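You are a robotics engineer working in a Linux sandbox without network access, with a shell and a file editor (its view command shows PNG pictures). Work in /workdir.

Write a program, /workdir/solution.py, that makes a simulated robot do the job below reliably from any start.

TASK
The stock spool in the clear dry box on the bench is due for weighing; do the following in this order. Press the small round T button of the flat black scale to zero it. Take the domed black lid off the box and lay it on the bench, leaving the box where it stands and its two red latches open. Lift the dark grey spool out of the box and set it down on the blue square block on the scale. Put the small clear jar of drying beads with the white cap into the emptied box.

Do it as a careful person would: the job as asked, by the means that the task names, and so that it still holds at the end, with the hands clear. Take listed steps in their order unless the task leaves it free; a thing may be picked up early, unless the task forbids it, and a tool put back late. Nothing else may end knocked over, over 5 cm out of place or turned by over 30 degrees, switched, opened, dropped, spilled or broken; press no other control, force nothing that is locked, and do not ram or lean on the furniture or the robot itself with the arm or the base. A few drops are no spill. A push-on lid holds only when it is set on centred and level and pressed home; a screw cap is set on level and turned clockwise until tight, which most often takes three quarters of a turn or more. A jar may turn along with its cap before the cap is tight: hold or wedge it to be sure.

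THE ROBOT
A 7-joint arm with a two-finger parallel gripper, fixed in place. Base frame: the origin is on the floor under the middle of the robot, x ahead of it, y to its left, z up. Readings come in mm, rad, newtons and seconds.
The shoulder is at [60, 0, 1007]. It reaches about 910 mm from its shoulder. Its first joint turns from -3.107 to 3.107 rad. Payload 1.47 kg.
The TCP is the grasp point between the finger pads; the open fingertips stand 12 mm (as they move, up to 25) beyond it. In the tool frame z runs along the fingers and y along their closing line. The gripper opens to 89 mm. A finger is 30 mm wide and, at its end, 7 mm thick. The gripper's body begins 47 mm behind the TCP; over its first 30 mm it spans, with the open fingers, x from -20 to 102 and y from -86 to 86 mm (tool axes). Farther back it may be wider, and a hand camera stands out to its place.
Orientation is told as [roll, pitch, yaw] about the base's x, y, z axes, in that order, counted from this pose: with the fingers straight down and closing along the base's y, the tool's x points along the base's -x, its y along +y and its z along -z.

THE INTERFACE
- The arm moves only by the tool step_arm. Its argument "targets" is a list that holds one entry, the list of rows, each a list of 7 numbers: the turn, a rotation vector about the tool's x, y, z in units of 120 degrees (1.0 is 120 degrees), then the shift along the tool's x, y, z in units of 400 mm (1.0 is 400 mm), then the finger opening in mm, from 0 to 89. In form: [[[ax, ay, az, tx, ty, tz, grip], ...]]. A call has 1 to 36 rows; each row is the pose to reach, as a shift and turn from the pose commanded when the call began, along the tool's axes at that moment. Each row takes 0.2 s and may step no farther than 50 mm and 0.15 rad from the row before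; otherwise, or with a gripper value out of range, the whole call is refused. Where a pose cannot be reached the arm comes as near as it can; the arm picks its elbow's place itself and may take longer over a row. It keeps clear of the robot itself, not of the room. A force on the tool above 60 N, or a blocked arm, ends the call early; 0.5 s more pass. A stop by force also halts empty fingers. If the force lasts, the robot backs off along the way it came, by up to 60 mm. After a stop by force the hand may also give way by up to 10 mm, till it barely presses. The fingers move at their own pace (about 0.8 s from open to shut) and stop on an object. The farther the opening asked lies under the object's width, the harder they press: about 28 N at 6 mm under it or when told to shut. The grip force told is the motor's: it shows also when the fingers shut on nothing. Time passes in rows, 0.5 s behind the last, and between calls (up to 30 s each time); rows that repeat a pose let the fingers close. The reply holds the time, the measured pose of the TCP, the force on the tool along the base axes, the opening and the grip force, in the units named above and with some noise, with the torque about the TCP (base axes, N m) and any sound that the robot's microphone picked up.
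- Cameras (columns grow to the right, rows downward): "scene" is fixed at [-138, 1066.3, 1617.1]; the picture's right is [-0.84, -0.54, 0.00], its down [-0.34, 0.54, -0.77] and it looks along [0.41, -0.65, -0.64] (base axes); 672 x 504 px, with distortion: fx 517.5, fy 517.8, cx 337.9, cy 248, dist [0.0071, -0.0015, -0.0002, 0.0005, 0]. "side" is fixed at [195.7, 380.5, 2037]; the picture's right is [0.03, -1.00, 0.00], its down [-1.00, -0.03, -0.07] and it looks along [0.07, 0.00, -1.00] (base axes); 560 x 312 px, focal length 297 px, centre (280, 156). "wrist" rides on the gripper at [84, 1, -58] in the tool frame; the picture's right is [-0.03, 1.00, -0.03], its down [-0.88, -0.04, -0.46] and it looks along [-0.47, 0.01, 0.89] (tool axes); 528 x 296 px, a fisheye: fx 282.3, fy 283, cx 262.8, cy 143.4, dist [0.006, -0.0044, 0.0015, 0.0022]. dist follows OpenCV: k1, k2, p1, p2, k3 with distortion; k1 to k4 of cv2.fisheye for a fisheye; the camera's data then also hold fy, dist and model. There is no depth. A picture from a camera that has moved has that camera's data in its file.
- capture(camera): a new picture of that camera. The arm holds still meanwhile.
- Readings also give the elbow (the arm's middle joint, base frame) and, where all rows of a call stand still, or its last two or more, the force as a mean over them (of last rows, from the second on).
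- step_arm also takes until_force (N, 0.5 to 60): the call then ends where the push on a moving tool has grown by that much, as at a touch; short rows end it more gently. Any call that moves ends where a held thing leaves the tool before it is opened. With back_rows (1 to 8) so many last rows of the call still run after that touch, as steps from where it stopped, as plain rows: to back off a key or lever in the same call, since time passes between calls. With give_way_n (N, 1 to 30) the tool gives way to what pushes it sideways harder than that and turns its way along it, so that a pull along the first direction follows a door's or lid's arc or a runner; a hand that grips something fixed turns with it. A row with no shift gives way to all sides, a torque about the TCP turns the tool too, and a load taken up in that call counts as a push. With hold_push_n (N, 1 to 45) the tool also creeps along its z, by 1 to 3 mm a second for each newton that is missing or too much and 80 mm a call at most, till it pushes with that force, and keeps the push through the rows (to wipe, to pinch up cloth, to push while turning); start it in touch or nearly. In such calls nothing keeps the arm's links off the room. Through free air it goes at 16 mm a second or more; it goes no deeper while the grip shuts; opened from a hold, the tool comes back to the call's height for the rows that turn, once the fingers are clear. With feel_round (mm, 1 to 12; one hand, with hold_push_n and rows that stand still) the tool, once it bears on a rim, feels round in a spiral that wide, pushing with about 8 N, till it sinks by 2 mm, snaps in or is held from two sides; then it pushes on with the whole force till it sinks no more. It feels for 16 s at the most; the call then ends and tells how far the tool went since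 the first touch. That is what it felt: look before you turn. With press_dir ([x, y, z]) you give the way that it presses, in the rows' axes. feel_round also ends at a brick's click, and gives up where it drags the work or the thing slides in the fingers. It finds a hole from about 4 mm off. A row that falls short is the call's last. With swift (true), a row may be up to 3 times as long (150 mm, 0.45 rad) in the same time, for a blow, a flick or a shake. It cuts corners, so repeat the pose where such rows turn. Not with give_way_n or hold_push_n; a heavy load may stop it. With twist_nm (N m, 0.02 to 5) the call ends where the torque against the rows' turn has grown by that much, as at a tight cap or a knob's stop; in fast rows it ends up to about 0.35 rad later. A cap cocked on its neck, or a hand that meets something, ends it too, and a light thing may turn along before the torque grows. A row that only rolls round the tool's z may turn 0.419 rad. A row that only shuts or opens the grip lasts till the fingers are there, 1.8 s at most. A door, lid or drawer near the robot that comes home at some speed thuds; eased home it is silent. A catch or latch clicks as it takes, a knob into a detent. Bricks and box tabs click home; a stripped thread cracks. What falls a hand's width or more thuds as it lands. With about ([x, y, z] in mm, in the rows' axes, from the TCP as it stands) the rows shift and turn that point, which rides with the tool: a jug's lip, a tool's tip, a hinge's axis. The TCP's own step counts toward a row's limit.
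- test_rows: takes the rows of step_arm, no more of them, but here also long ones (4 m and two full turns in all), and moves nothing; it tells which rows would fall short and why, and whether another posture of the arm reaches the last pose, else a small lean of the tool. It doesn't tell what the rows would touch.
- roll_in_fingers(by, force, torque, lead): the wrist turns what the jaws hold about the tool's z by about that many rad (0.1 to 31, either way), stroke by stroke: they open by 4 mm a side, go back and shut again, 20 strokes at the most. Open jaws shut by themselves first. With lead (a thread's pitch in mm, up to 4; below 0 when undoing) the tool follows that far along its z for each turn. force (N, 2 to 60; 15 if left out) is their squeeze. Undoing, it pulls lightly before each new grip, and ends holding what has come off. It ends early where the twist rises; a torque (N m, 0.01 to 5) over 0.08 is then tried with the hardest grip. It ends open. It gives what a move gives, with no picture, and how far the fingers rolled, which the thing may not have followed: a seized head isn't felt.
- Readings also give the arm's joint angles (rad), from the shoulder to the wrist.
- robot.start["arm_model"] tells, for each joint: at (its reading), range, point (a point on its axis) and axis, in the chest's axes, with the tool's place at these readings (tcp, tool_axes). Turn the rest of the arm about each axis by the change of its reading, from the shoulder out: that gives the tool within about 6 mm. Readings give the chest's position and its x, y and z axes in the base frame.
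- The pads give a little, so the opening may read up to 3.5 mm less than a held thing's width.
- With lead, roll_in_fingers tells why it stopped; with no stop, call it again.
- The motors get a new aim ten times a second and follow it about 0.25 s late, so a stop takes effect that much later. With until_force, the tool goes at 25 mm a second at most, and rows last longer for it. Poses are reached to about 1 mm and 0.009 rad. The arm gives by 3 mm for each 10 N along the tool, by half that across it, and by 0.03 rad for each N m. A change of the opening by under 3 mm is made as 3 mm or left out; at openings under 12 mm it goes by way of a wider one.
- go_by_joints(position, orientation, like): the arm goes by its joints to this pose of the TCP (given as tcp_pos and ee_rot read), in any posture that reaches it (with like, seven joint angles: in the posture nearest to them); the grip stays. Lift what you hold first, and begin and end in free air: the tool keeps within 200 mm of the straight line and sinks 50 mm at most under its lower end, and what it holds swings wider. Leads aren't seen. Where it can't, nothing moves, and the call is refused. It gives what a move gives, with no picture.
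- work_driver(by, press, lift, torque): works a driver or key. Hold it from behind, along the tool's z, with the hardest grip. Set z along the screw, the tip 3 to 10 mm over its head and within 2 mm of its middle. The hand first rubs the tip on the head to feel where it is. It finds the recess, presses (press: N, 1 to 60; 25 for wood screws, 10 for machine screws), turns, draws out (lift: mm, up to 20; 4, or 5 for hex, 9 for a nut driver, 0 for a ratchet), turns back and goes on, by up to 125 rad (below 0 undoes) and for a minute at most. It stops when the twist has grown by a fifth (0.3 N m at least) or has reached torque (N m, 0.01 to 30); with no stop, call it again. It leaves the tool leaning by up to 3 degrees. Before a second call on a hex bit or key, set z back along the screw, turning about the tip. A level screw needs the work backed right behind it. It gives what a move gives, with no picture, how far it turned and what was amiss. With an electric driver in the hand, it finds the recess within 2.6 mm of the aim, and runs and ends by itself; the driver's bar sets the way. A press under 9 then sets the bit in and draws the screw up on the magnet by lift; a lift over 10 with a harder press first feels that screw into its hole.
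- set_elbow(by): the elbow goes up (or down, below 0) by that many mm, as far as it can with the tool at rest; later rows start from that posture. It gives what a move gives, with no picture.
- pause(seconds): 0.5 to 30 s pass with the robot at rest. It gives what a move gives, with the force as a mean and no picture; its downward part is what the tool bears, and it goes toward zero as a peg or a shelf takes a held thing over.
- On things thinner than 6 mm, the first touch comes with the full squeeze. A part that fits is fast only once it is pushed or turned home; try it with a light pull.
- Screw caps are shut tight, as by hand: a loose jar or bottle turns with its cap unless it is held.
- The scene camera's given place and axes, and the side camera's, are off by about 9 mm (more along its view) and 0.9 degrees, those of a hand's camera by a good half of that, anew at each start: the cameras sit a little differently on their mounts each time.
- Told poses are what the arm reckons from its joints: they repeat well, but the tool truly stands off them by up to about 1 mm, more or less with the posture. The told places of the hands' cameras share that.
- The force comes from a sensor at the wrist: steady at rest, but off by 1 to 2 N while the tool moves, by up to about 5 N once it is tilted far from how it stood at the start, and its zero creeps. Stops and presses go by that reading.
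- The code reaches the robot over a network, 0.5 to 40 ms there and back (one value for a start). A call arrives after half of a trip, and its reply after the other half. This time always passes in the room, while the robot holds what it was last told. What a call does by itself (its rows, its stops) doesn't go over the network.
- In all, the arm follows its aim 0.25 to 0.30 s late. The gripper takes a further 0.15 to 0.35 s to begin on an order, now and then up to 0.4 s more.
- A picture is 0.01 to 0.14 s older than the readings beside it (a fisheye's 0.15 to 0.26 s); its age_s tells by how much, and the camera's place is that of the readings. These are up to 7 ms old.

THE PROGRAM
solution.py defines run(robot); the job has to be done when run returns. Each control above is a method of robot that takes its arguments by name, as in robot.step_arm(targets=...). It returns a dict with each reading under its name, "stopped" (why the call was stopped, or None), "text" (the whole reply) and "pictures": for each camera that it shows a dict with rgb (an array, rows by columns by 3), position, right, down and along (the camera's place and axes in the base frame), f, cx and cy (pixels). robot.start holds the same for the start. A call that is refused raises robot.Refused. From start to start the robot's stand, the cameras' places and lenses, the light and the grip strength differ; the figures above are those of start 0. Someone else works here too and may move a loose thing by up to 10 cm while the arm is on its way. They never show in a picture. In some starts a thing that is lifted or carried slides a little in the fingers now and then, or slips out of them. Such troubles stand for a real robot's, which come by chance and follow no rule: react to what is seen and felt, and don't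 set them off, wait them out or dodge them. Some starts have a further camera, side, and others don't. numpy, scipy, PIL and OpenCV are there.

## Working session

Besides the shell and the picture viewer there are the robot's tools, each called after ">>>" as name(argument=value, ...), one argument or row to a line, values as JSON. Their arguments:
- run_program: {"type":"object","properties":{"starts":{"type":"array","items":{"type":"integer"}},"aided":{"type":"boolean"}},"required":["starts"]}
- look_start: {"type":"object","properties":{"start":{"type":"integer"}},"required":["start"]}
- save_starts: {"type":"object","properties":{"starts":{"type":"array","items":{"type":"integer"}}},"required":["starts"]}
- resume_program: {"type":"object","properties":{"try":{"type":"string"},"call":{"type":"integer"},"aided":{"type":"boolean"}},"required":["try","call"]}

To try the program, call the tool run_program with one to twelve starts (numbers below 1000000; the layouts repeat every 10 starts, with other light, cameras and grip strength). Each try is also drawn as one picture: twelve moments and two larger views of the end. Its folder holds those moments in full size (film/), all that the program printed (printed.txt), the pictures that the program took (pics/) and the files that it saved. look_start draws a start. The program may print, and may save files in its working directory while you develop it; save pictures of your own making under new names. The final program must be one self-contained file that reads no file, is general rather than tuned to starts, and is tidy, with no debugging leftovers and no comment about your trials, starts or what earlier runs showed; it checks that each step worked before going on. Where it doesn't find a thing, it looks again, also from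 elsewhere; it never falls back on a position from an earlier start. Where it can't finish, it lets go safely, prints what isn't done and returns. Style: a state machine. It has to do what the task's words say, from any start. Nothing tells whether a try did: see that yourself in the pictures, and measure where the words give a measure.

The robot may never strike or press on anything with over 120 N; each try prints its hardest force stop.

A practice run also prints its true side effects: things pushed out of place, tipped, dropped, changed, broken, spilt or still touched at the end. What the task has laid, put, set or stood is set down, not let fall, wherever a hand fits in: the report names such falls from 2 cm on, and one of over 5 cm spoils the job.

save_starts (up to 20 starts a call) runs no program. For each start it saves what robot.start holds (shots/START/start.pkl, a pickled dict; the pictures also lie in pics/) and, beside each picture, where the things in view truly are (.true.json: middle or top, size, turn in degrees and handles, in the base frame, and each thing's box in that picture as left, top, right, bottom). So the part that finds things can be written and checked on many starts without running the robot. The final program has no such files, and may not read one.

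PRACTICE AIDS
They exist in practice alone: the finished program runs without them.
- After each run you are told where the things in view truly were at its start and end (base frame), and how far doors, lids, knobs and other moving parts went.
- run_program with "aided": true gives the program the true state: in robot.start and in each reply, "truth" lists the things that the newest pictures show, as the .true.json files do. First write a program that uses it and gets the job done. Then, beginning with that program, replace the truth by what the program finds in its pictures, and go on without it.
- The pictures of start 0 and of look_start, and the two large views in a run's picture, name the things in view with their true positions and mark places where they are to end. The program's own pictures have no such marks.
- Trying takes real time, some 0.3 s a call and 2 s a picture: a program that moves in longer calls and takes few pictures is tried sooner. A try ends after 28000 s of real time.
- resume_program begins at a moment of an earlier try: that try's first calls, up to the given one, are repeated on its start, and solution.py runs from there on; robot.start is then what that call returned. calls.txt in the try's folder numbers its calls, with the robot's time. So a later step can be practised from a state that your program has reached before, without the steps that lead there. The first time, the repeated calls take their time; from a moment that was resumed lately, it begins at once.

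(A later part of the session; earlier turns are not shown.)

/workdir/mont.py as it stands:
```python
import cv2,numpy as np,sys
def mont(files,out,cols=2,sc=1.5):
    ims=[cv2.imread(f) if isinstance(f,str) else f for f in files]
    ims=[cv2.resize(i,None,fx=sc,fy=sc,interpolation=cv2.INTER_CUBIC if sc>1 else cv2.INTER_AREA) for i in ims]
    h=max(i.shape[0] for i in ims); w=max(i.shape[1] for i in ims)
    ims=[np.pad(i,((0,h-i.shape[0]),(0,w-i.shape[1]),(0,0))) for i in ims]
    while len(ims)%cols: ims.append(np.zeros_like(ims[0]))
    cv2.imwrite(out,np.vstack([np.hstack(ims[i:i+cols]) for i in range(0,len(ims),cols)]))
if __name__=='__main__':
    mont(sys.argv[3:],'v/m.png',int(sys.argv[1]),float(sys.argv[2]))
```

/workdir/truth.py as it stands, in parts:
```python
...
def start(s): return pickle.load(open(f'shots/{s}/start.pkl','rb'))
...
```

View /workdir/v/m.png

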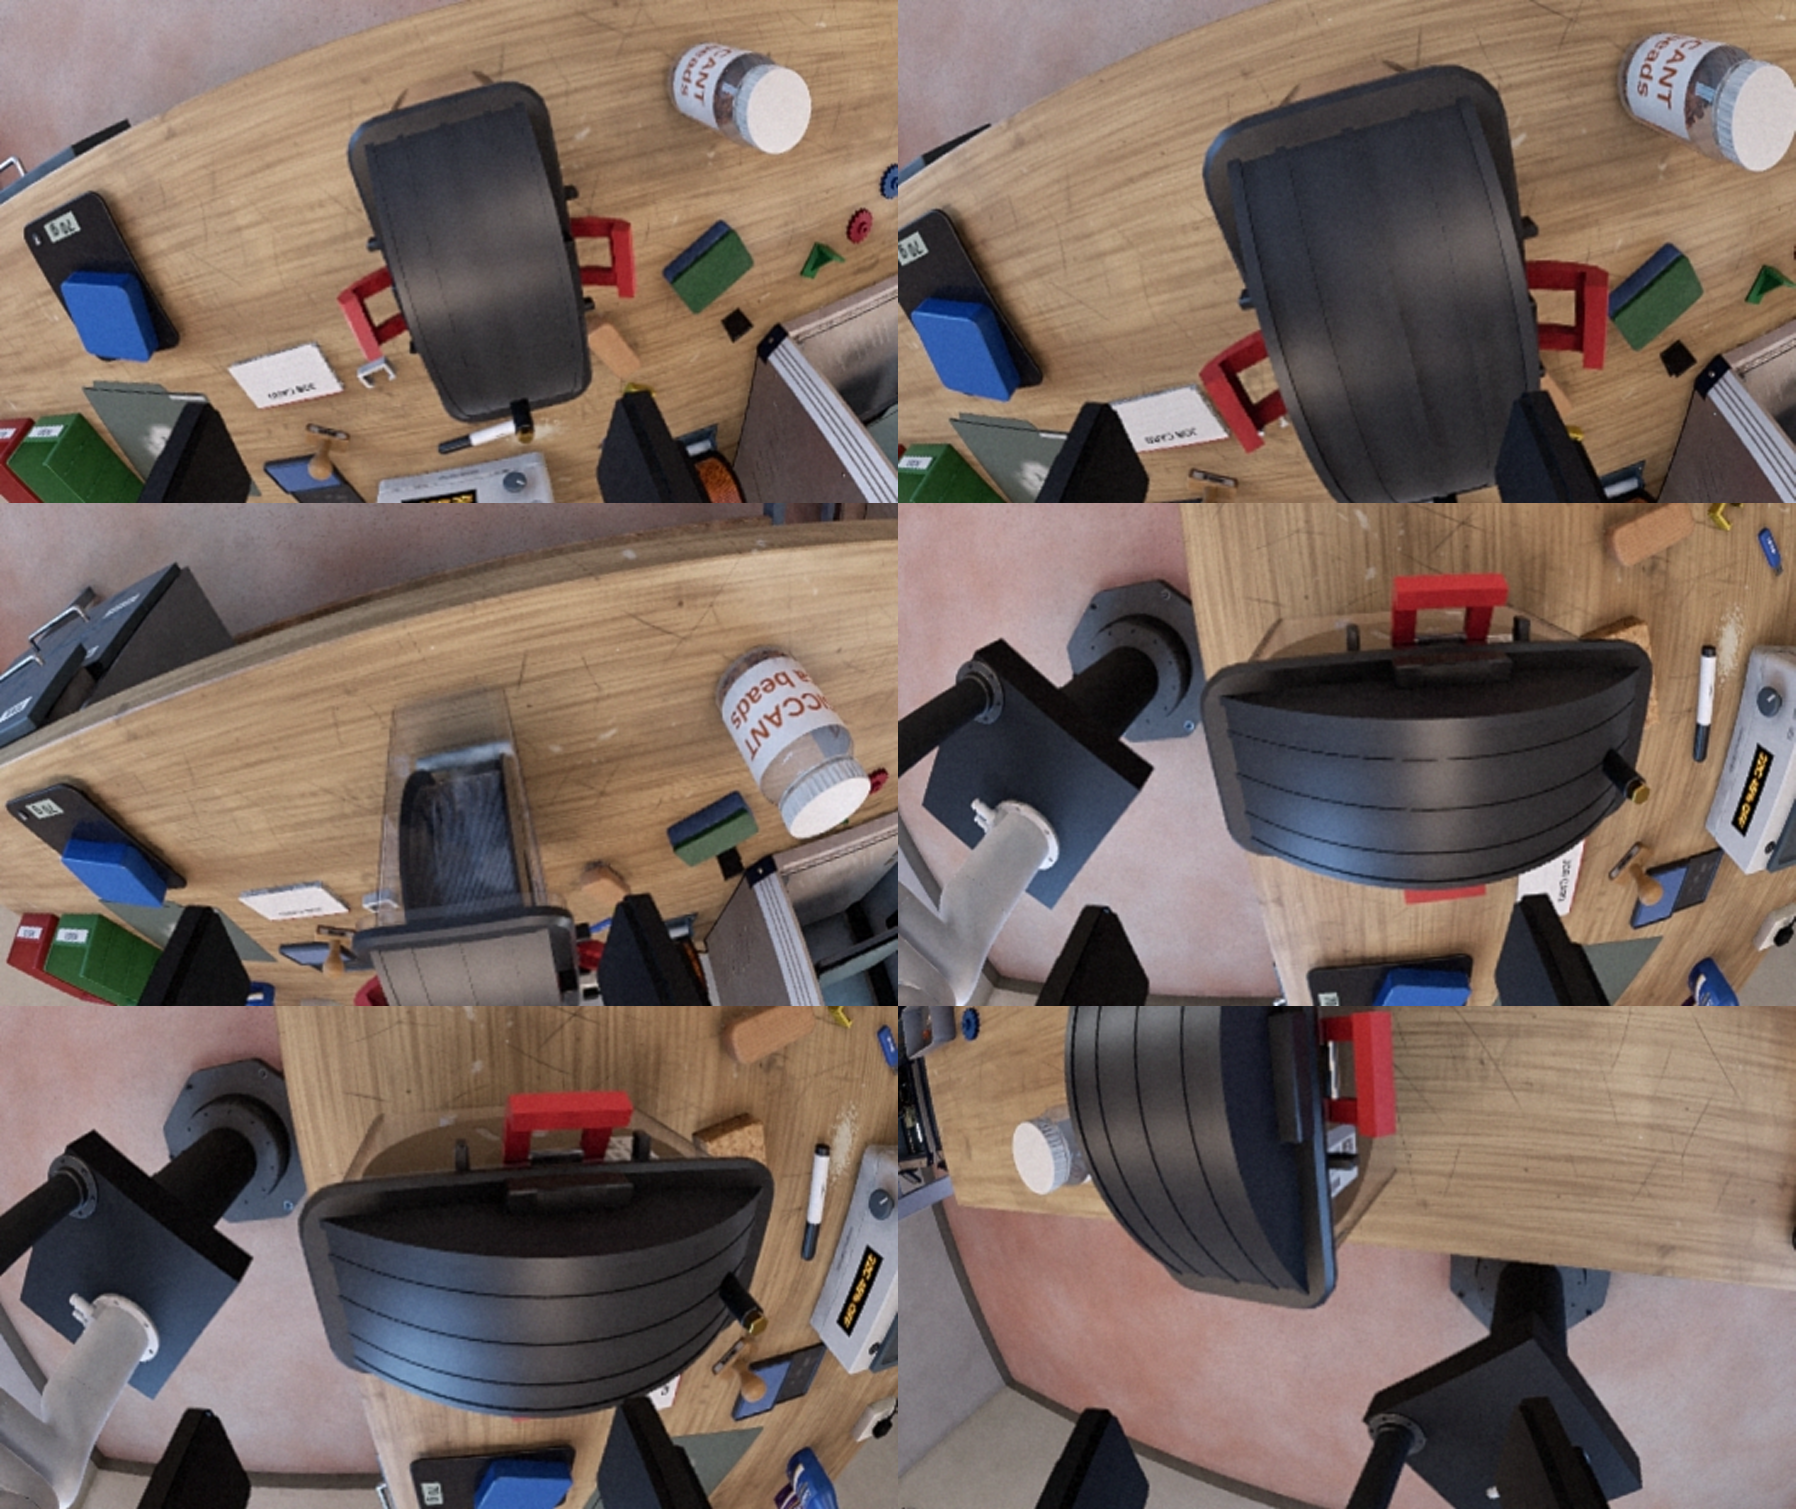

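```bash
cd /workdir; cat > dev/cam.py <<'E'
import numpy as np, cv2, json
from scipy.spatial.transform import Rotation as Rot
class Cam:
    def __init__(s,d):
        s.p=np.array(d['position'],float); M=np.array([d['right'],d['down'],d['along']],float).T
        U,_,V=np.linalg.svd(M); s.R=U@V
        s.f=np.array([d['f'],d.get('fy',d['f'])]); s.c=np.array([d['cx'],d['cy']]); s.k=np.array(d.get('dist',[0]*5),float); s.fish=d.get('model')=='fisheye'
        s.rgb=d.get('rgb')
    def proj(s,P):
        q=(np.asarray(P,float)-s.p)@s.R
        if s.fish:
            r=np.hypot(q[...,0],q[...,1])+1e-9; t=np.arctan2(r,q[...,2]); t2=t*t; k=s.k
            m=q[...,:2]*(t*(1+t2*(k[0]+t2*(k[1]+t2*(k[2]+t2*k[3]))))/r)[...,None]
        else:
            m=q[...,:2]/q[...,2:]; r2=(m**2).sum(-1,keepdims=True); m=m*(1+r2*(s.k[0]+r2*s.k[1]))
        return m*s.f+s.c
    def ray(s,px):
        m=(np.asarray(px,float)-s.c)/s.f; r=np.linalg.norm(m,axis=-1,keepdims=True)+1e-12; k=s.k
        t=r.copy()
        if s.fish:
            for _ in range(8): t2=t*t; t=r/(1+t2*(k[0]+t2*(k[1]+t2*(k[2]+t2*k[3]))))
            q=np.concatenate([m/r*np.sin(t),np.cos(t)],-1)
        else:
            for _ in range(8): t2=t*t; t=r/(1+t2*(k[0]+t2*k[1]))
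            q=np.concatenate([m/r*t,np.ones_like(t)],-1); q/=np.linalg.norm(q,axis=-1,keepdims=True)
        return q@s.R.T
    def at(s,px,z):
        d=s.ray(px); return s.p+d*((z-s.p[2])/d[...,2:])
def load(f):
    d=json.load(open(f.replace('.png','.json'))); d['rgb']=cv2.imread(f)[...,::-1].copy(); return Cam(d)
def draw(c,curves,sc=2,gain=1.0,col=(0,255,0)):
    im=cv2.resize(c.rgb[...,::-1],None,fx=sc,fy=sc,interpolation=cv2.INTER_CUBIC)
    im=(255*(im/255.)**(1/gain)).astype(np.uint8)
    for P in curves:
        q=(c.proj(P)+0.5)*sc-0.5
        cv2.polylines(im,[np.round(q*16).astype(np.int32)],False,col,1,cv2.LINE_AA,4)
    return im
E
cat > t1.py <<'E'
import sys; sys.path.insert(0,'dev')
from cam import *; from mont import mont
ya=np.radians(49); u=np.array([np.cos(ya),np.sin(ya),0]); v=np.array([-u[1],u[0],0]); Z=np.array([0,0,1.]); o=np.array([242,579,0.])
B=np.array([u,v,Z])
def W(P): return o+np.array(P,float)@B
cur=[W([[-120,-56,1036],[120,-56,1036],[120,56,1036],[-120,56,1036],[-120,-56,1036]])]
L=108;H=49;R=(L*L+H*H)/2/H
a=np.linspace(-L,L,30)
for w in(-42,42): cur.append(W(np.c_[a,a*0+w,1085-R+np.sqrt(R*R-a*a)]))
mont([draw(load(f'runs/002_start0/pics/{n:03d}_wrist.png'),cur,1.8,1.6) for n in (2,4,10,23)],'v/m.png',2,1)
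for s in range(20):
    import pickle
    S=pickle.load(open(f'shots/{s}/start.pkl','rb')); c=Cam(S['pictures']['wrist']); D=np.diag([-1,1,-1.])
    print(s,np.round(D@(c.p-S['tcp_pos']),1),np.round(D@c.R[:,2],2),np.round(D@c.R[:,0],2),c.f,c.c,np.round(S['arm_model']['point'][0]),S['chest position'])
E
python3 t1.py
```

```text
0 [ 83.2   0.8 -58. ] [-0.46  0.01  0.89] [-0.03  1.   -0.03] [282.3 283. ] [262.8 143.4] [60.  0.  0.] [0.1, -0.2, 1007.0]
1 [ 83.7  -4.6 -58.5] [-0.51  0.04  0.86] [-0.06  0.99 -0.09] [286.7 287.5] [254.3 150.2] [60.  0.  0.] [0.1, -0.0, 1007.0]
2 [ 83.7  -0.1 -61.5] [-0.53 -0.05  0.85] [-0.07  1.    0.02] [288.9 289.6] [260.4 148.3] [60.  0.  0.] [0.0, 0.1, 1006.9]
3 [ 90.8  -3.5 -63.4] [-0.48  0.03  0.88] [ 0.01  1.   -0.02] [296.6 297.3] [259.2 149.7] [60.  0.  0.] [-0.1, -0.2, 1007.2]
4 [ 89.6   0.2 -59.2] [-0.48  0.04  0.87] [ 0.08  1.   -0.01] [276.4 277.1] [278.5 142.9] [60.  0.  0.] [0.2, 0.0, 1006.9]
5 [ 90.5  -5.6 -61.8] [-0.58  0.04  0.81] [0.1  0.99 0.02] [293.2 294. ] [272.5 148.7] [60.  0.  0.] [-0.1, -0.1, 1006.9]
6 [ 89.3   5.8 -58. ] [-0.53  0.01  0.85] [-0.05  1.   -0.04] [280.8 281.5] [266.5 149.6] [60.  0.  0.] [0.2, 0.1, 1006.9]
7 [ 85.6   5.5 -58.8] [-0.46 -0.07  0.89] [-0.13  0.99  0.01] [299.1 299.9] [269.1 149.6] [60.  0.  0.] [-0.1, 0.1, 1007.0]
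8 [ 88.    5.2 -58.1] [-0.55 -0.03  0.83] [-0.08  1.   -0.02] [286.8 287.6] [256.8 148.9] [60.  0.  0.] [-0.1, -0.0, 1006.8]
9 [ 89.7  -0.1 -64.3] [-0.45 -0.06  0.89] [-0.    1.    0.07] [287.9 288.6] [267.8 150.8] [60.  0.  0.] [0.1, 0.1, 1007.1]
10 [ 86.3   3.2 -58.8] [-0.48  0.04  0.88] [ 0.05  1.   -0.01] [298.9 299.7] [259.5 147.3] [60.  0.  0.] [-0.1, 0.0, 1007.2]
11 [ 88.6  -3.8 -63.5] [-0.53  0.04  0.85] [ 0.04  1.   -0.02] [301.4 302.2] [257.1 146.7] [60.  0.  0.] [0.0, -0.2, 1007.0]
12 [ 89.1  -2.1 -61.9] [-0.49  0.03  0.87] [ 0.    1.   -0.03] [287.8 288.5] [251.9 141.7] [60.  0.  0.] [0.1, 0.0, 1007.0]
13 [ 82.   -0.7 -58.8] [-0.44  0.02  0.9 ] [-0.01  1.   -0.03] [299.4 300.2] [258.4 152. ] [60.  0.  0.] [-0.0, -0.0, 1007.0]
14 [ 85.8   0.6 -59.4] [-0.5  -0.02  0.86] [-0.05  1.   -0.01] [261.2 261.9] [269.7 150.4] [60.  0.  0.] [-0.1, 0.1, 1007.2]
15 [ 90.2  -4.6 -64.6] [-0.45 -0.01  0.89] [-0.03  1.   -0.01] [293.3 294.1] [269.  156.8] [60.  0.  0.] [-0.0, -0.0, 1006.9]
16 [ 84.8  -0.4 -62.4] [-0.46 -0.05  0.89] [0.02 1.   0.07] [297.1 297.9] [258.8 139.9] [60.  0.  0.] [0.1, 0.0, 1007.0]
17 [ 88.1  -1.7 -62.5] [-0.53 -0.05  0.85] [0.05 0.99 0.09] [287.9 288.6] [275.5 148. ] [60.  0.  0.] [0.0, 0.1, 1006.9]
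18 [ 91.   -0.2 -64.5] [-0.5   0.05  0.87] [ 0.04  1.   -0.03] [299.2 299.9] [253.5 148.5] [60.  0.  0.] [-0.0, 0.0, 1007.1]
19 [ 87.1  -3.2 -63.5] [-0.53 -0.01  0.85] [0.02 1.   0.02] [302.1 302.9] [257. 146.] [60.  0.  0.] [-0.2, 0.0, 1007.1]
```

View /workdir/v/m.png

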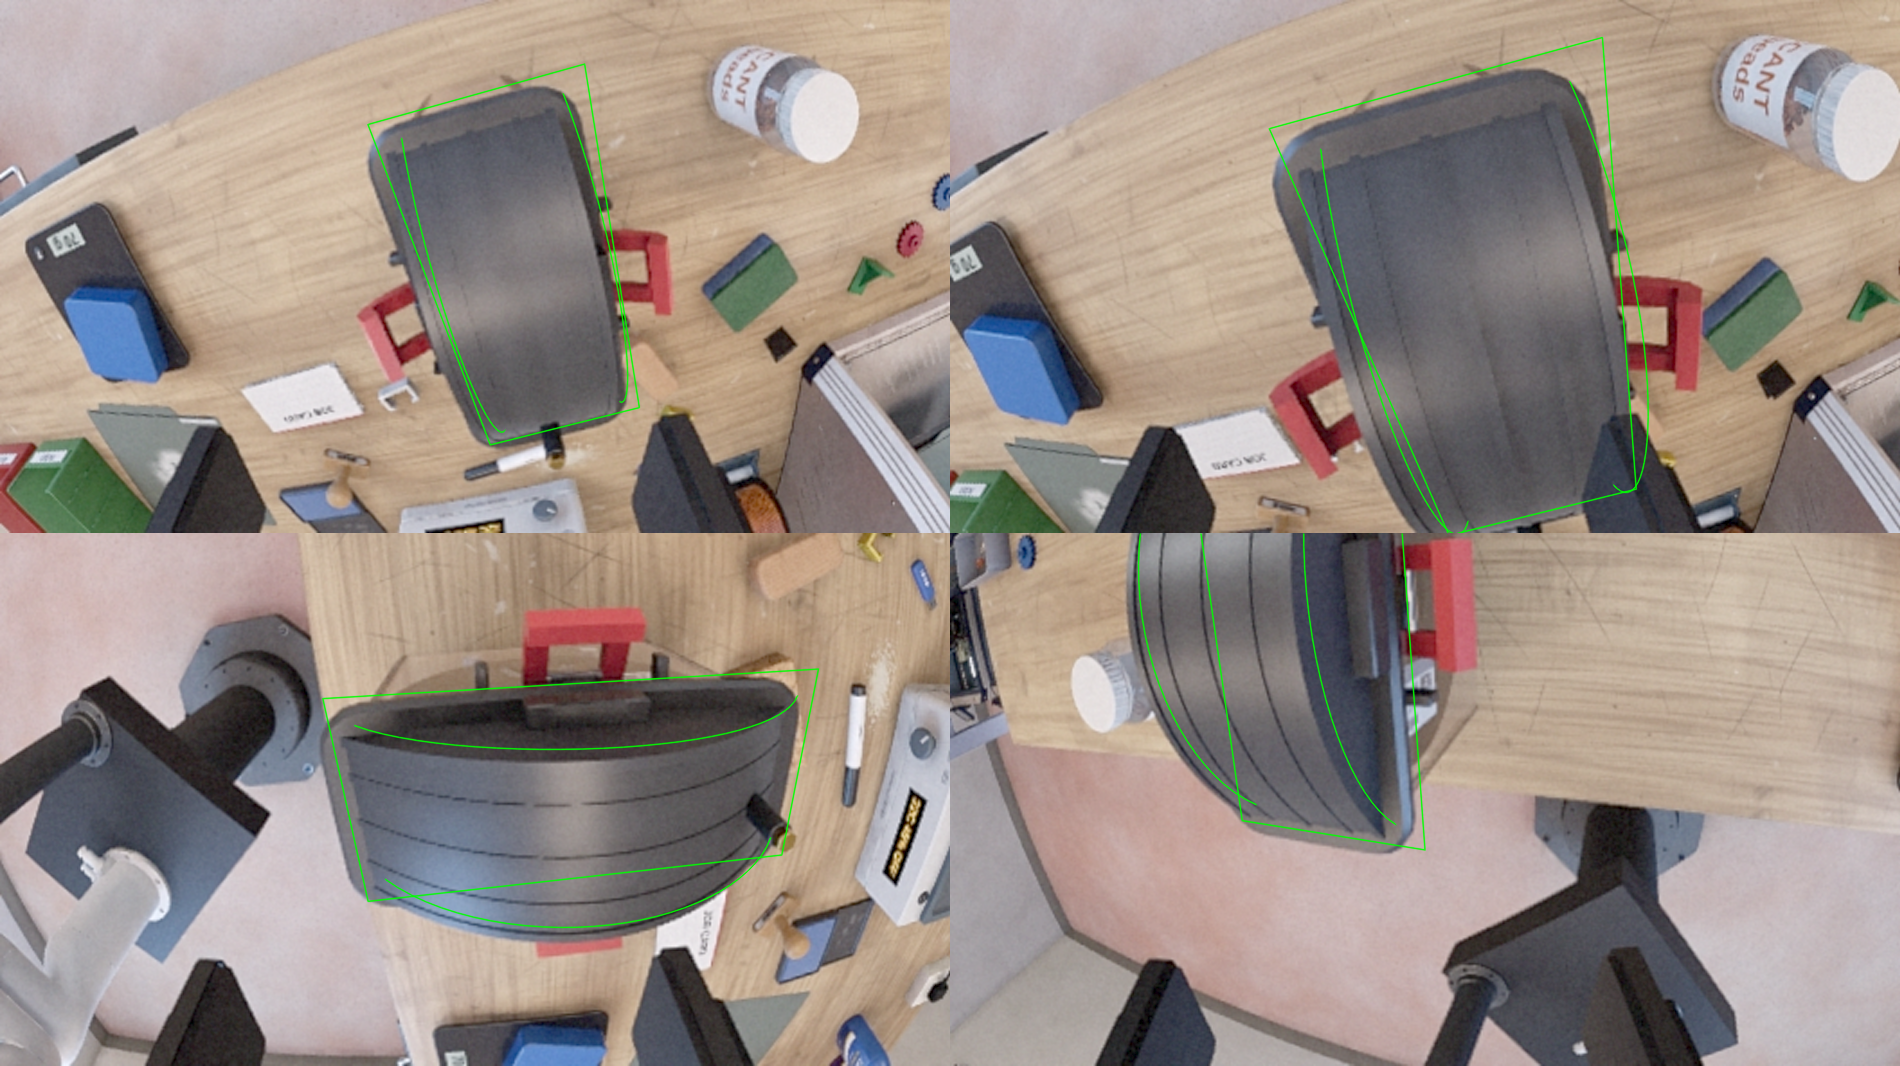

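```bash
cd /workdir; cat > dev/lib.py <<'E'
import math, pickle
import numpy as np, cv2
from scipy.spatial.transform import Rotation as Rot
DOWN = np.diag([-1.0, 1.0, -1.0]); Z=np.array([0,0,1.]); rad=math.radians
def rz(a): return Rot.from_euler('z', a).as_matrix()
def ry(a): return Rot.from_euler('y', a).as_matrix()
def rx(a): return Rot.from_euler('x', a).as_matrix()
def hand(az, tilt=0.0, spin=0.0): return rz(az) @ ry(-tilt) @ np.diag([1.,-1,-1]) @ rz(spin)
def reach(p,R):
    d=np.array([60,0,1007.])-(p-247*R[:,2]); h=d@R[:,2]; return math.hypot(h,np.linalg.norm(d-h*R[:,2])-76)
class Arm:
    def __init__(s, robot):
        s.robot = robot; s.take(robot.start); s.grip = min(89.0, round(s.gap)); s.log=[]
        s.T={}
        s.tr(robot.start)
    def tr(s,r):
        for t in r.get('truth') or []:
            s.T[t['name']+('' if 'centre' in t else ' top')]=t
    def take(s, r):
        s.r = r; s.p = np.array(r['tcp_pos']); s.R = Rot.from_euler('xyz', r['ee_rot']).as_matrix() @ DOWN
        s.gap = r['finger_gap']; s.F = np.array(r['wrist_force'])
    def say(s, tag=''):
        r=s.r
        ex={k:v for k,v in r.items() if k not in('stopped','text','t','tcp_pos','ee_rot','wrist_force','moment','finger_gap','grip_force','joint angles','elbow','chest position','chest axes','truth','pictures',"joints allow a turn about the tool's z of",'stops so far')}
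        print(tag, r['t'], r['tcp_pos'], 'F', r['wrist_force'], 'M', r['moment'], 'gap', r['finger_gap'], r['grip_force'], 'q', np.round(r['joint angles'],1), (r['stopped'] or '')[:60], ex or '')
    def move(s, p=None, R=None, grip=None, step=45, turn=0.14, hold=0, tag='', **kw):
        p = s.p if p is None else np.array(p, float); R = s.R if R is None else R
        if grip is not None: s.grip = grip
        while True:
            d = s.R.T @ (p - s.p); w = Rot.from_matrix(s.R.T @ R).as_rotvec()
            n = max(1, math.ceil(np.linalg.norm(d)/step), math.ceil(np.linalg.norm(w)/turn))
            m = min(n, 36-hold)
            rows = [[*(w*k/n/math.radians(120)), *(d*k/n/400), s.grip] for k in range(1, m+1)]
            if m==n: rows += [rows[-1]]*hold
            r = s.robot.step_arm(targets=[[[float(x) for x in q] for q in rows]], **kw); s.take(r); s.tr(r)
            if r['stopped'] or m == n or any('out of reach' in k for k in r): break
        s.say(f'{tag} reach {reach(p,R):.0f} err {np.round(s.p-p,1)} {Rot.from_matrix(s.R.T@R).magnitude():.3f}')
        return r
    def pause(s,t=0.5,tag='pause'):
        s.take(s.robot.pause(seconds=t)); s.say(tag)
    def look(s, cam='wrist', tag=''):
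        r = s.robot.capture(camera=cam); s.tr(r); s.log.append((tag,cam,r,s.r)); return r
    def show(s,*names):
        for n in names: t=s.T.get(n,{}); print('   >>',n,{k:v for k,v in t.items() if k in('centre','top','yaw','tilt','foot_top_z','now','size')})
    def save(s): pickle.dump(s.log, open('log.pkl','wb'))
E
cat > dev/e2.py <<'E'
def run(robot):
    A=Arm(robot)
    try: go(A)
    finally: A.save()
def go(A):
    box=np.array(A.T['filament spool']['centre']); ya=math.radians(A.T['filament spool']['yaw']); bench=box[2]-108
    u=np.array([math.cos(ya),math.sin(ya),0]); v=np.array([-u[1],u[0],0]); o=box*[1,1,0]+Z*bench
    b=np.array(A.T['kitchen scale tare button']['centre']); ris=np.array(A.T['weighing riser top']['top'])
    A.move(o-u*150-v*150+Z*380,hand(ya,rad(30))); A.look()
    A.move(b+Z*60,hand(ya),grip=0,hold=4); A.move(b+Z*40,hand(ya));A.look()
    A.move(b+Z*15,until_force=7,step=1.5,tag='press'); A.pause(); A.look()
    A.move(b+Z*80); A.look(); A.pause(2); A.look()
    R=hand(ya,rad(35))
    g=o+Z*216
    A.move(b+Z*250,R,grip=89)
    A.move(g-R[:,2]*90,R); A.look()
    A.move(g-R[:,2]*55,R); A.move(g-R[:,2]*55,R); A.look()
    A.move(g,R,until_force=4,step=5,tag='onto lid'); A.look(); A.pause()
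    A.move(grip=74,hold=3,tag='grip'); A.pause()
    A.move(g+Z*20,R,step=3); A.pause()
    A.move(g+Z*70,R,step=10); A.look(); A.look('scene'); A.show('rear dry box lid','rear dry box')
    q=g-v*225-u*20
    A.move(q+Z*70,R,step=25); A.look()
    A.move(q-Z*155,R,step=25); A.pause()
    A.move(q-Z*185,R,until_force=3,step=2,tag='lid down'); A.pause()
    A.move(grip=89,hold=2); A.move(A.p-R[:,2]*70,step=15); A.look();A.show('rear dry box lid')
    A.move(q+Z*70-u*60,R)
    g=o+Z*186
    A.move(g-R[:,2]*130,R); A.look()
    A.move(g-R[:,2]*60,R,grip=80); A.look()
    A.move(g,R,until_force=4,step=5,tag='onto spool'); A.look(); A.look('scene'); A.pause()
    A.move(grip=50,hold=3,tag='grip'); A.pause()
    A.move(g+Z*20,R,step=3); A.pause(); A.look(); A.show('filament spool')
    A.move(g+Z*215,R,step=15); A.pause(); A.look(); A.look('scene'); A.show('filament spool','rear dry box')
    q=ris+Z*(g[2]-box[2]+100)
    A.move(q+Z*170,R,step=25); A.look()
    A.move(q+Z*20,R,step=20); A.pause(); A.look(); A.show('filament spool')
    A.move(q-Z*15,R,until_force=10,step=1.5,tag='spool down'); A.pause(); A.look(); A.show('filament spool')
    A.move(grip=89,hold=2); A.look(); A.show('filament spool'); A.move(A.p-R[:,2]*100,step=15); A.look();A.show('filament spool')
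    for i in range(3):
        A.pause(10); A.look(); A.show('filament spool')
    A.move(o-u*100+Z*300,R); A.look()
    A.move(o-u*40+Z*220,hand(ya,rad(30))); A.look(); A.look('scene')
E
cat dev/lib.py dev/e2.py > solution.py
```

```text
(no output)
```

>>> run_program(
  starts=[0],
  aided=true,
)

```text
start 0: the program ran to its end; ended at 130 s after 80 calls; force stops 1, the hardest at 67 N; side effects: drybox3 tipped; drybox3 was pushed out of place; drybox3 lid is still touched; drybox3 was moved or tipped; picture: runs/003_start0/film.png
truly, at the start (base frame, mm): kitchen scale tare button middle [568.0, 154.0, 872.0], slid to -0.0 (shut 0.0, open 2.0); rear dry box middle [242.0, 579.0, 940.0], turned -41.0 degrees; filament spool middle [242.0, 579.0, 961.0], turned 49.0 degrees; weighing riser top [599.0, 290.0, 901.0], turned -63.0 degrees; desiccant jar middle [21.0, 705.0, 917.0], turned -41.0 degrees; rear dry box lid middle [242.0, 579.0, 1056.0], turned -41.0 degrees; rear dry box right latch middle [302.0, 527.0, 1033.0], turned to 60.0 degrees (shut 0.0, open 60.0); rear dry box left latch middle [182.0, 631.0, 1033.0], turned to 60.0 degrees (shut 0.0, open 60.0); jar lid middle [21.0, 705.0, 977.0], turned -41.0 degrees
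truly, at the end (base frame, mm): kitchen scale tare button middle [568.0, 154.0, 872.0], slid to -0.0 (shut 0.0, open 2.0); rear dry box middle [287.0, 543.0, 909.0], turned -44.0 degrees; filament spool middle [303.0, 528.0, 904.0], turned 137.0 degrees; weighing riser top [599.0, 290.0, 901.0], turned -63.0 degrees; desiccant jar middle [21.0, 705.0, 917.0], turned -41.0 degrees; rear dry box top [232.0, 596.0, 899.0], turned -44.0 degrees; rear dry box lid middle [222.0, 560.0, 1028.0], turned -41.0 degrees; rear dry box left latch middle [347.0, 486.0, 1000.0], turned to 56.7 degrees (shut 0.0, open 60.0); jar lid middle [21.0, 705.0, 977.0], turned -41.0 degrees; rear dry box right latch middle [370.0, 465.0, 867.0], turned to 0.0 degrees (shut 0.0, open 60.0); sanding block middle [406.0, 721.0, 868.0], turned -22.0 degrees; nail brush middle [306.0, 824.0, 870.0], turned -105.0 degrees; printed clip middle [491.0, 616.0, 861.0], turned 153.0 degrees; sponge middle [164.0, 856.0, 869.0]; job card middle [568.0, 522.0, 863.0], turned -36.0 degrees; pad of job cards middle [568.0, 527.0, 858.0], turned -38.0 degrees
truly, parts that move: kitchen scale tare button slides from 0 (shut) to 2 (open) mm: -0 at the start, -0 to 1.1 on the way, -0 at the end; rear dry box right latch turns from 0 (shut) to 60 (open) degrees: 60 at the start, 0 to 60 on the way, 0 at the end; rear dry box left latch turns from 0 (shut) to 60 (open) degrees: 60 at the start, 56.7 to 60 on the way, 56.7 at the end; tool drawer slides from 0 (shut) to 380 (open) mm: 36.1 at the start, 36.1 to 36.1 on the way, 36.1 at the end
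'centre': [303.0, 528.0, 904.0], 'size': [200.0, 200.0, 66.0], 'yaw': 137.0, 'tilt': 172, 'foot_top_z': [857.0, 951.0]}
spool down reach 472 err [0.2 0.8 0. ] 0.011 89.9 [599.2, 290.8, 1064.0] F [0.0, -1.0, -2.8] M [0.18, -0.05, 0.05] gap 90.0 27.2 q [-0.2  0.1  0.7  1.9  0.3  0.6 -0.6]  
pause 90.9 [599.2, 290.8, 1063.9] F [0.0, -1.0, -2.3] M [0.15, -0.02, 0.05] gap 90.0 28.0 q [-0.2  0.1  0.7  1.9  0.3  0.6 -0.6]  {'mean force': [0.0, -0.96, -2.44]}
   >> filament spool {'centre': [303.0, 528.0, 904.0], 'size': [200.0, 200.0, 66.0], 'yaw': 137.0, 'tilt': 172, 'foot_top_z': [857.0, 951.0]}
 reach 474 err [0.  0.1 0.5] 0.002 92.1 [599.2, 290.9, 1064.4] F [-0.1, -1.1, -2.4] M [0.16, -0.04, 0.06] gap 90.0 0.5 q [-0.2  0.1  0.7  1.9  0.3  0.6 -0.6]  {'mean force': [-0.16, -0.99, -2.45]}
   >> filament spool {'centre': [303.0, 528.0, 904.0], 'size': [200.0, 200.0, 66.0], 'yaw': 137.0, 'tilt': 172, 'foot_top_z': [857.0, 951.0]}
 reach 478 err [-0.2 -0.6 -1. ] 0.002 94.0 [561.4, 247.0, 1145.3] F [-0.5, -0.7, -2.6] M [0.14, -0.09, 0.02] gap 90.0 1.2 q [-0.4 -0.2  0.7  1.9  0.5  0.9 -0.7]  
   >> filament spool {'centre': [303.0, 528.0, 904.0], 'size': [200.0, 200.0, 66.0], 'yaw': 137.0, 'tilt': 172, 'foot_top_z': [857.0, 951.0]}
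pause 104.5 [561.5, 247.1, 1145.8] F [0.0, -0.8, -2.5] M [0.12, -0.04, 0.04] gap 90.0 1.0 q [-0.4 -0.2  0.7  1.9  0.5  0.9 -0.7]  {'mean force': [-0.11, -0.9, -2.48]}
   >> filament spool {'centre': [303.0, 528.0, 904.0], 'size': [200.0, 200.0, 66.0], 'yaw': 137.0, 'tilt': 172, 'foot_top_z': [857.0, 951.0]}
pause 115.1 [561.5, 247.1, 1145.8] F [-0.2, -1.0, -2.4] M [0.13, -0.05, 0.03] gap 90.0 0.8 q [-0.4 -0.2  0.7  1.9  0.5  0.9 -0.7]  {'mean force': [-0.14, -0.96, -2.43]}
   >> filament spool {'centre': [303.0, 528.0, 904.0], 'size': [200.0, 200.0, 66.0], 'yaw': 137.0, 'tilt': 172, 'foot_top_z': [857.0, 951.0]}
pause 125.6 [561.5, 247.1, 1145.8] F [-0.3, -1.0, -2.5] M [0.14, -0.06, 0.04] gap 90.0 1.0 q [-0.4 -0.2  0.7  1.9  0.5  0.9 -0.7]  {'mean force': [-0.24, -0.98, -2.52]}
   >> filament spool {'centre': [303.0, 528.0, 904.0], 'size': [200.0, 200.0, 66.0], 'yaw': 137.0, 'tilt': 172, 'foot_top_z': [857.0, 951.0]}
 reach 454 err [-0.4  1.2  1. ] 0.009 128.3 [176.0, 504.7, 1154.0] F [-0.2, -0.7, -2.6] M [0.13, -0.05, 0.05] gap 90.0 0.6 q [ 0.3 -0.5  1.   2.   0.2  0.9  0.4]  
 reach 464 err [-1.2  1.   0.4] 0.009 129.5 [214.6, 549.8, 1073.4] F [-0.7, -0.7, -2.7] M [0.15, -0.1, 0.02] gap 90.0 1.0 q [-0.1 -0.2  1.4  2.  -0.   0.7  0.5]
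```

```bash
cd /workdir; head -32 runs/003_start0/printed.txt | cut -c1-260
```

```text
 reach 465 err [-0.4 -0.1  0. ] 0.003 4.0 [256.4, 367.3, 1233.0] F [-0.2, -0.6, -0.5] M [0.09, -0.05, 0.03] gap 88.8 0.0 q [ 0.8 -0.5  0.2  2.   0.   1.2  0.2]  
 reach 486 err [-0.4 -1.   0.3] 0.002 7.5 [567.6, 153.0, 932.3] F [0.0, -0.2, -0.1] M [0.02, -0.01, 0.0] gap 0.0 20.8 q [ 0.6  0.2 -0.3  1.9  0.1  1.1 -0.6]  {'mean force': [0.43, -0.19, -0.2]}
 reach 480 err [-0.2  0.2  0.4] 0.002 8.4 [567.8, 154.2, 912.4] F [0.1, 0.0, 0.4] M [0.0, 0.01, 0.0] gap 0.0 20.5 q [ 0.6  0.3 -0.3  1.9  0.1  1.  -0.6]  
press reach 472 err [ 0.2  0.5 10. ] 0.001 11.9 [568.2, 154.5, 897.0] F [-0.7, -0.1, 2.5] M [-0.03, -0.02, 0.01] gap 0.0 22.5 q [ 0.6  0.3 -0.3  1.9  0.1  1.  -0.6] stopped in row 15: the force on the tool changed by as much  {'heard': 'click', 'stopped in row
pause 12.9 [568.2, 154.5, 897.0] F [-0.9, -0.1, 2.4] M [-0.03, -0.04, 0.0] gap 0.0 22.2 q [ 0.6  0.3 -0.3  1.9  0.1  1.  -0.6]  {'mean force': [-0.81, -0.12, 2.54]}
 reach 494 err [-0.4 -0.7 -1.7] 0.001 13.9 [567.6, 153.3, 950.3] F [0.3, -0.1, -0.3] M [0.02, 0.05, 0.01] gap 0.0 20.9 q [ 0.6  0.2 -0.3  1.8  0.1  1.1 -0.6]  
pause 16.4 [567.9, 153.8, 950.8] F [0.1, 0.1, 0.0] M [-0.01, 0.03, 0.01] gap 0.0 20.6 q [ 0.6  0.2 -0.3  1.8  0.1  1.1 -0.6]  {'mean force': [0.15, 0.08, -0.06]}
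 reach 450 err [-1.2 -0.4  0.4] 0.005 17.9 [566.8, 153.6, 1122.4] F [-0.1, -1.0, -0.6] M [0.15, -0.03, 0.06] gap 88.8 0.0 q [ 0.5 -0.2 -0.3  2.   0.4  0.9 -0.8]  
 reach 477 err [-0.  -0.6  2.3] 0.005 21.0 [208.1, 539.4, 1145.0] F [-0.1, -0.9, -0.7] M [0.14, -0.05, 0.05] gap 88.8 0.1 q [ 0.5 -0.2  0.8  1.9 -0.2  0.8  0.6]  
 reach 473 err [-0.2 -0.4 -0.6] 0.005 21.9 [221.1, 554.8, 1113.5] F [0.3, -1.2, -0.9] M [0.19, 0.0, 0.09] gap 88.8 0.2 q [ 0.4 -0.1  0.9  1.9 -0.3  0.8  0.7]  
 reach 473 err [0.1 0.4 0.8] 0.004 22.7 [221.4, 555.6, 1114.9] F [0.1, -1.2, -0.9] M [0.19, -0.04, 0.06] gap 88.8 0.1 q [ 0.4 -0.1  0.9  1.9 -0.3  0.8  0.7]  
onto lid reach 472 err [-13.8 -15.9  30.5] 0.005 24.4 [228.2, 563.1, 1099.5] F [0.0, -0.7, -0.2] M [0.09, -0.09, 0.06] gap 89.2 0.5 q [ 0.4 -0.   0.9  1.9 -0.4  0.7  0.7] stopped in row 6: the force on the tool changed by as much a {'stopped in row 6': "the fo
pause 25.4 [228.2, 563.1, 1099.5] F [0.0, -0.3, -0.7] M [0.11, -0.09, 0.03] gap 89.2 0.2 q [ 0.4 -0.   0.9  1.9 -0.4  0.7  0.7]  {'mean force': [0.0, -0.41, -0.61]}
grip reach 473 err [-0.5  0.   0.5] 0.002 27.2 [227.7, 563.1, 1100.0] F [-1.5, -1.0, 0.8] M [0.11, -0.13, 0.0] gap 88.8 24.0 q [ 0.4 -0.   0.9  1.9 -0.4  0.8  0.7]  {'mean force': [-0.66, -0.82, -0.04]}
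pause 28.2 [227.7, 563.1, 1100.0] F [-1.3, -0.5, 0.5] M [0.22, -0.11, -0.07] gap 88.0 24.1 q [ 0.4 -0.   0.9  1.9 -0.4  0.8  0.7]  {'mean force': [-1.48, -0.54, 0.5]}
 reach 482 err [-3.4 -1.3  9.8] 0.002 30.5 [238.6, 577.7, 1098.8] F [-6.4, -9.8, 13.0] M [-0.18, 0.0, -0.04] gap 90.0 27.5 q [ 0.5  0.1  0.9  1.8 -0.5  0.8  0.8]  
pause 31.5 [238.6, 577.7, 1098.8] F [-6.4, -9.9, 13.1] M [-0.13, 0.0, -0.03] gap 90.0 28.2 q [ 0.5  0.1  0.9  1.8 -0.5  0.8  0.8]  {'mean force': [-6.45, -9.87, 13.12]}
 reach 509 err [  4.1   0.8 -10.4] 0.006 33.1 [246.1, 579.8, 1128.6] F [-0.1, -0.9, -2.0] M [0.11, -0.01, 0.04] gap 90.0 28.3 q [ 0.5  0.1  0.9  1.7 -0.4  0.9  0.7]  {'heard': 'pop'}
   >> rear dry box lid {'centre': [259.0, 595.0, 1086.0], 'size': [112.0, 240.0, 57.0], 'yaw': -41.0, 'tilt': 0, 'foot_top_z': [1057.0, 1115.0]}
   >> rear dry box {'centre': [253.0, 592.0, 940.0], 'size': [134.0, 234.0, 174.0], 'yaw': -41.0, 'tilt': 0, 'foot_top_z': [853.0, 1027.0]}
 reach 442 err [-1.  -1.5 -0.7] 0.018 35.6 [397.7, 414.8, 1138.3] F [0.3, -1.4, -12.5] M [-0.28, -0.41, 0.07] gap 89.6 27.3 q [ 0.4 -0.3  0.5  2.1  0.2  0.7 -0.1]  
 reach 339 err [ 21.4  -4.5 217.7] 0.116 37.1 [420.1, 411.8, 1131.7] F [-1.3, -1.1, 5.9] M [-0.19, 0.19, 0.02] gap 90.0 28.0 q [ 0.4 -0.3  0.4  2.1  0.3  0.5 -0.2] stopped in row 5: the force on the tool passed its limit at  {'heard': 'click', 'stopped in row 
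pause 38.1 [418.5, 409.2, 1107.0] F [0.0, -0.8, -2.3] M [0.1, -0.01, 0.04] gap 90.0 27.5 q [ 0.4 -0.3  0.4  2.2  0.3  0.5 -0.2]  {'mean force': [-0.17, -0.96, -2.67]}
lid down reach 335 err [ 7.5 -3.  73.4] 0.034 55.3 [406.2, 413.3, 957.4] F [1.1, -1.2, -0.8] M [0.21, -0.02, 0.05] gap 90.0 28.3 q [ 0.4 -0.1  0.5  2.4  0.1  0.1 -0.1] stopped in row 6: the force on the tool changed by as much a {'stopped in row 6': "the force
pause 56.3 [406.2, 413.3, 957.4] F [0.8, -1.1, -0.8] M [0.22, -0.01, 0.05] gap 90.0 27.8 q [ 0.4 -0.1  0.5  2.4  0.1  0.1 -0.1]  {'mean force': [0.96, -1.17, -0.68]}
 reach 346 err [-0.3  0.5  0.3] 0.008 57.4 [405.9, 413.8, 957.7] F [1.6, -2.5, 0.3] M [0.19, -0.03, 0.06] gap 90.0 0.5 q [ 0.4 -0.1  0.5  2.4  0.1  0.1 -0. ]  {'mean force': [1.22, -2.22, 0.0]}
 reach 332 err [-0.1 -0.6 -1.9] 0.011 59.0 [379.5, 382.9, 1013.1] F [1.1, -2.0, -5.4] M [-0.15, -0.14, 0.01] gap 90.0 0.3 q [ 0.5 -0.3  0.4  2.5  0.3  0.3 -0.2]  
   >> rear dry box lid {'centre': [390.0, 397.0, 969.0], 'size': [112.0, 240.0, 57.0], 'yaw': -41.0, 'tilt': 8, 'foot_top_z': [923.0, 1016.0]}
 reach 399 err [-0.  -1.1  1.4] 0.009 60.1 [359.3, 369.9, 1140.4] F [-0.1, -0.9, -2.5] M [0.13, -0.06, 0.05] gap 90.0 1.1 q [ 0.5 -0.5  0.4  2.2  0.3  0.8 -0.2]  
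 reach 464 err [0.8 0.2 1. ] 0.006 61.9 [193.9, 522.9, 1146.5] F [0.6, -0.9, -2.4] M [0.15, 0.02, 0.09] gap 90.0 0.6 q [ 0.3 -0.3  0.9  1.9  0.   0.8  0.5]  
 reach 457 err [-1.2  0.1 -0.8] 0.007 63.4 [218.2, 553.1, 1087.3] F [0.1, -0.9, -0.9] M [0.14, -0.03, 0.06] gap 90.0 27.8 q [ 0.2 -0.2  1.2  2.  -0.2  0.7  0.6]  
onto spool reach 459 err [ 0.1 -0.4  1.1] 0.007 66.3 [242.1, 578.6, 1040.1] F [-0.3, -1.2, -0.6] M [0.24, -0.19, 0.08] gap 90.0 27.9 q [ 0.2  0.2  1.2  1.9 -0.8  0.7  1. ]  
```

View /workdir/runs/003_start0/film.png

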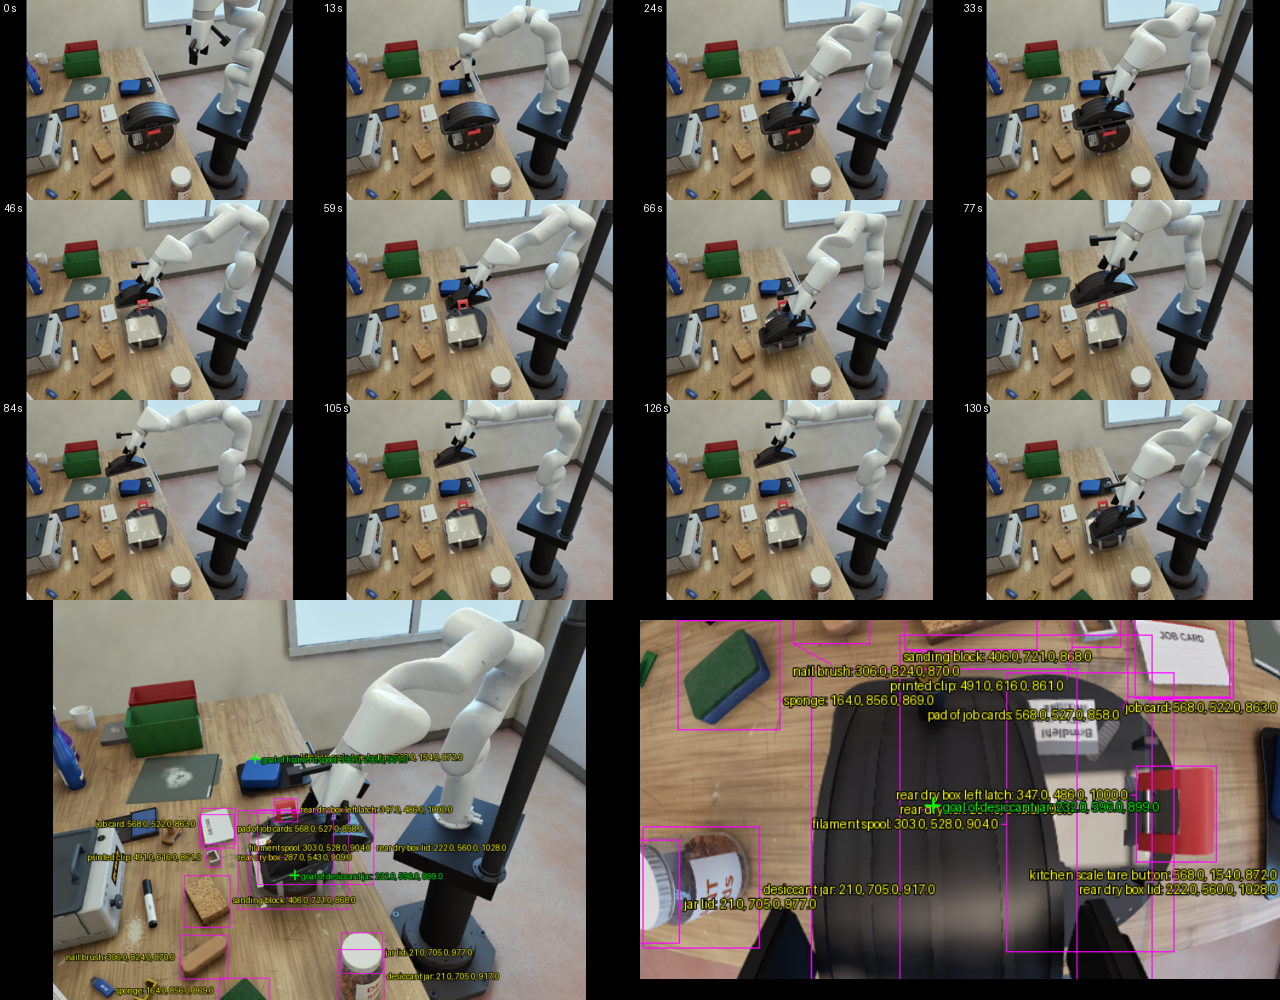

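```bash
cd /workdir; ls runs/003_start0/pics/*.png | tr '\n' ' ' | sed 's#runs/003_start0/pics/##g'; F=($(ls runs/003_start0/pics/*wrist.png)); python3 mont.py 2 1.6 ${F[1]} ${F[4]} ${F[5]} ${F[6]} ${F[8]} ${F[9]}
```

```text
000_scene.png 000_side.png 000_wrist.png 002_wrist.png 006_wrist.png 010_wrist.png 012_wrist.png 014_wrist.png 018_wrist.png 021_wrist.png 024_wrist.png 032_wrist.png 033_scene.png 035_wrist.png 048_wrist.png 051_wrist.png 053_wrist.png 056_wrist.png 057_scene.png 064_wrist.png 068_wrist.png 069_scene.png 071_wrist.png 075_wrist.png 079_wrist.png 081_wrist.png 083_wrist.png 086_wrist.png 089_wrist.png 092_wrist.png 094_wrist.png 096_wrist.png 097_scene.png 
```

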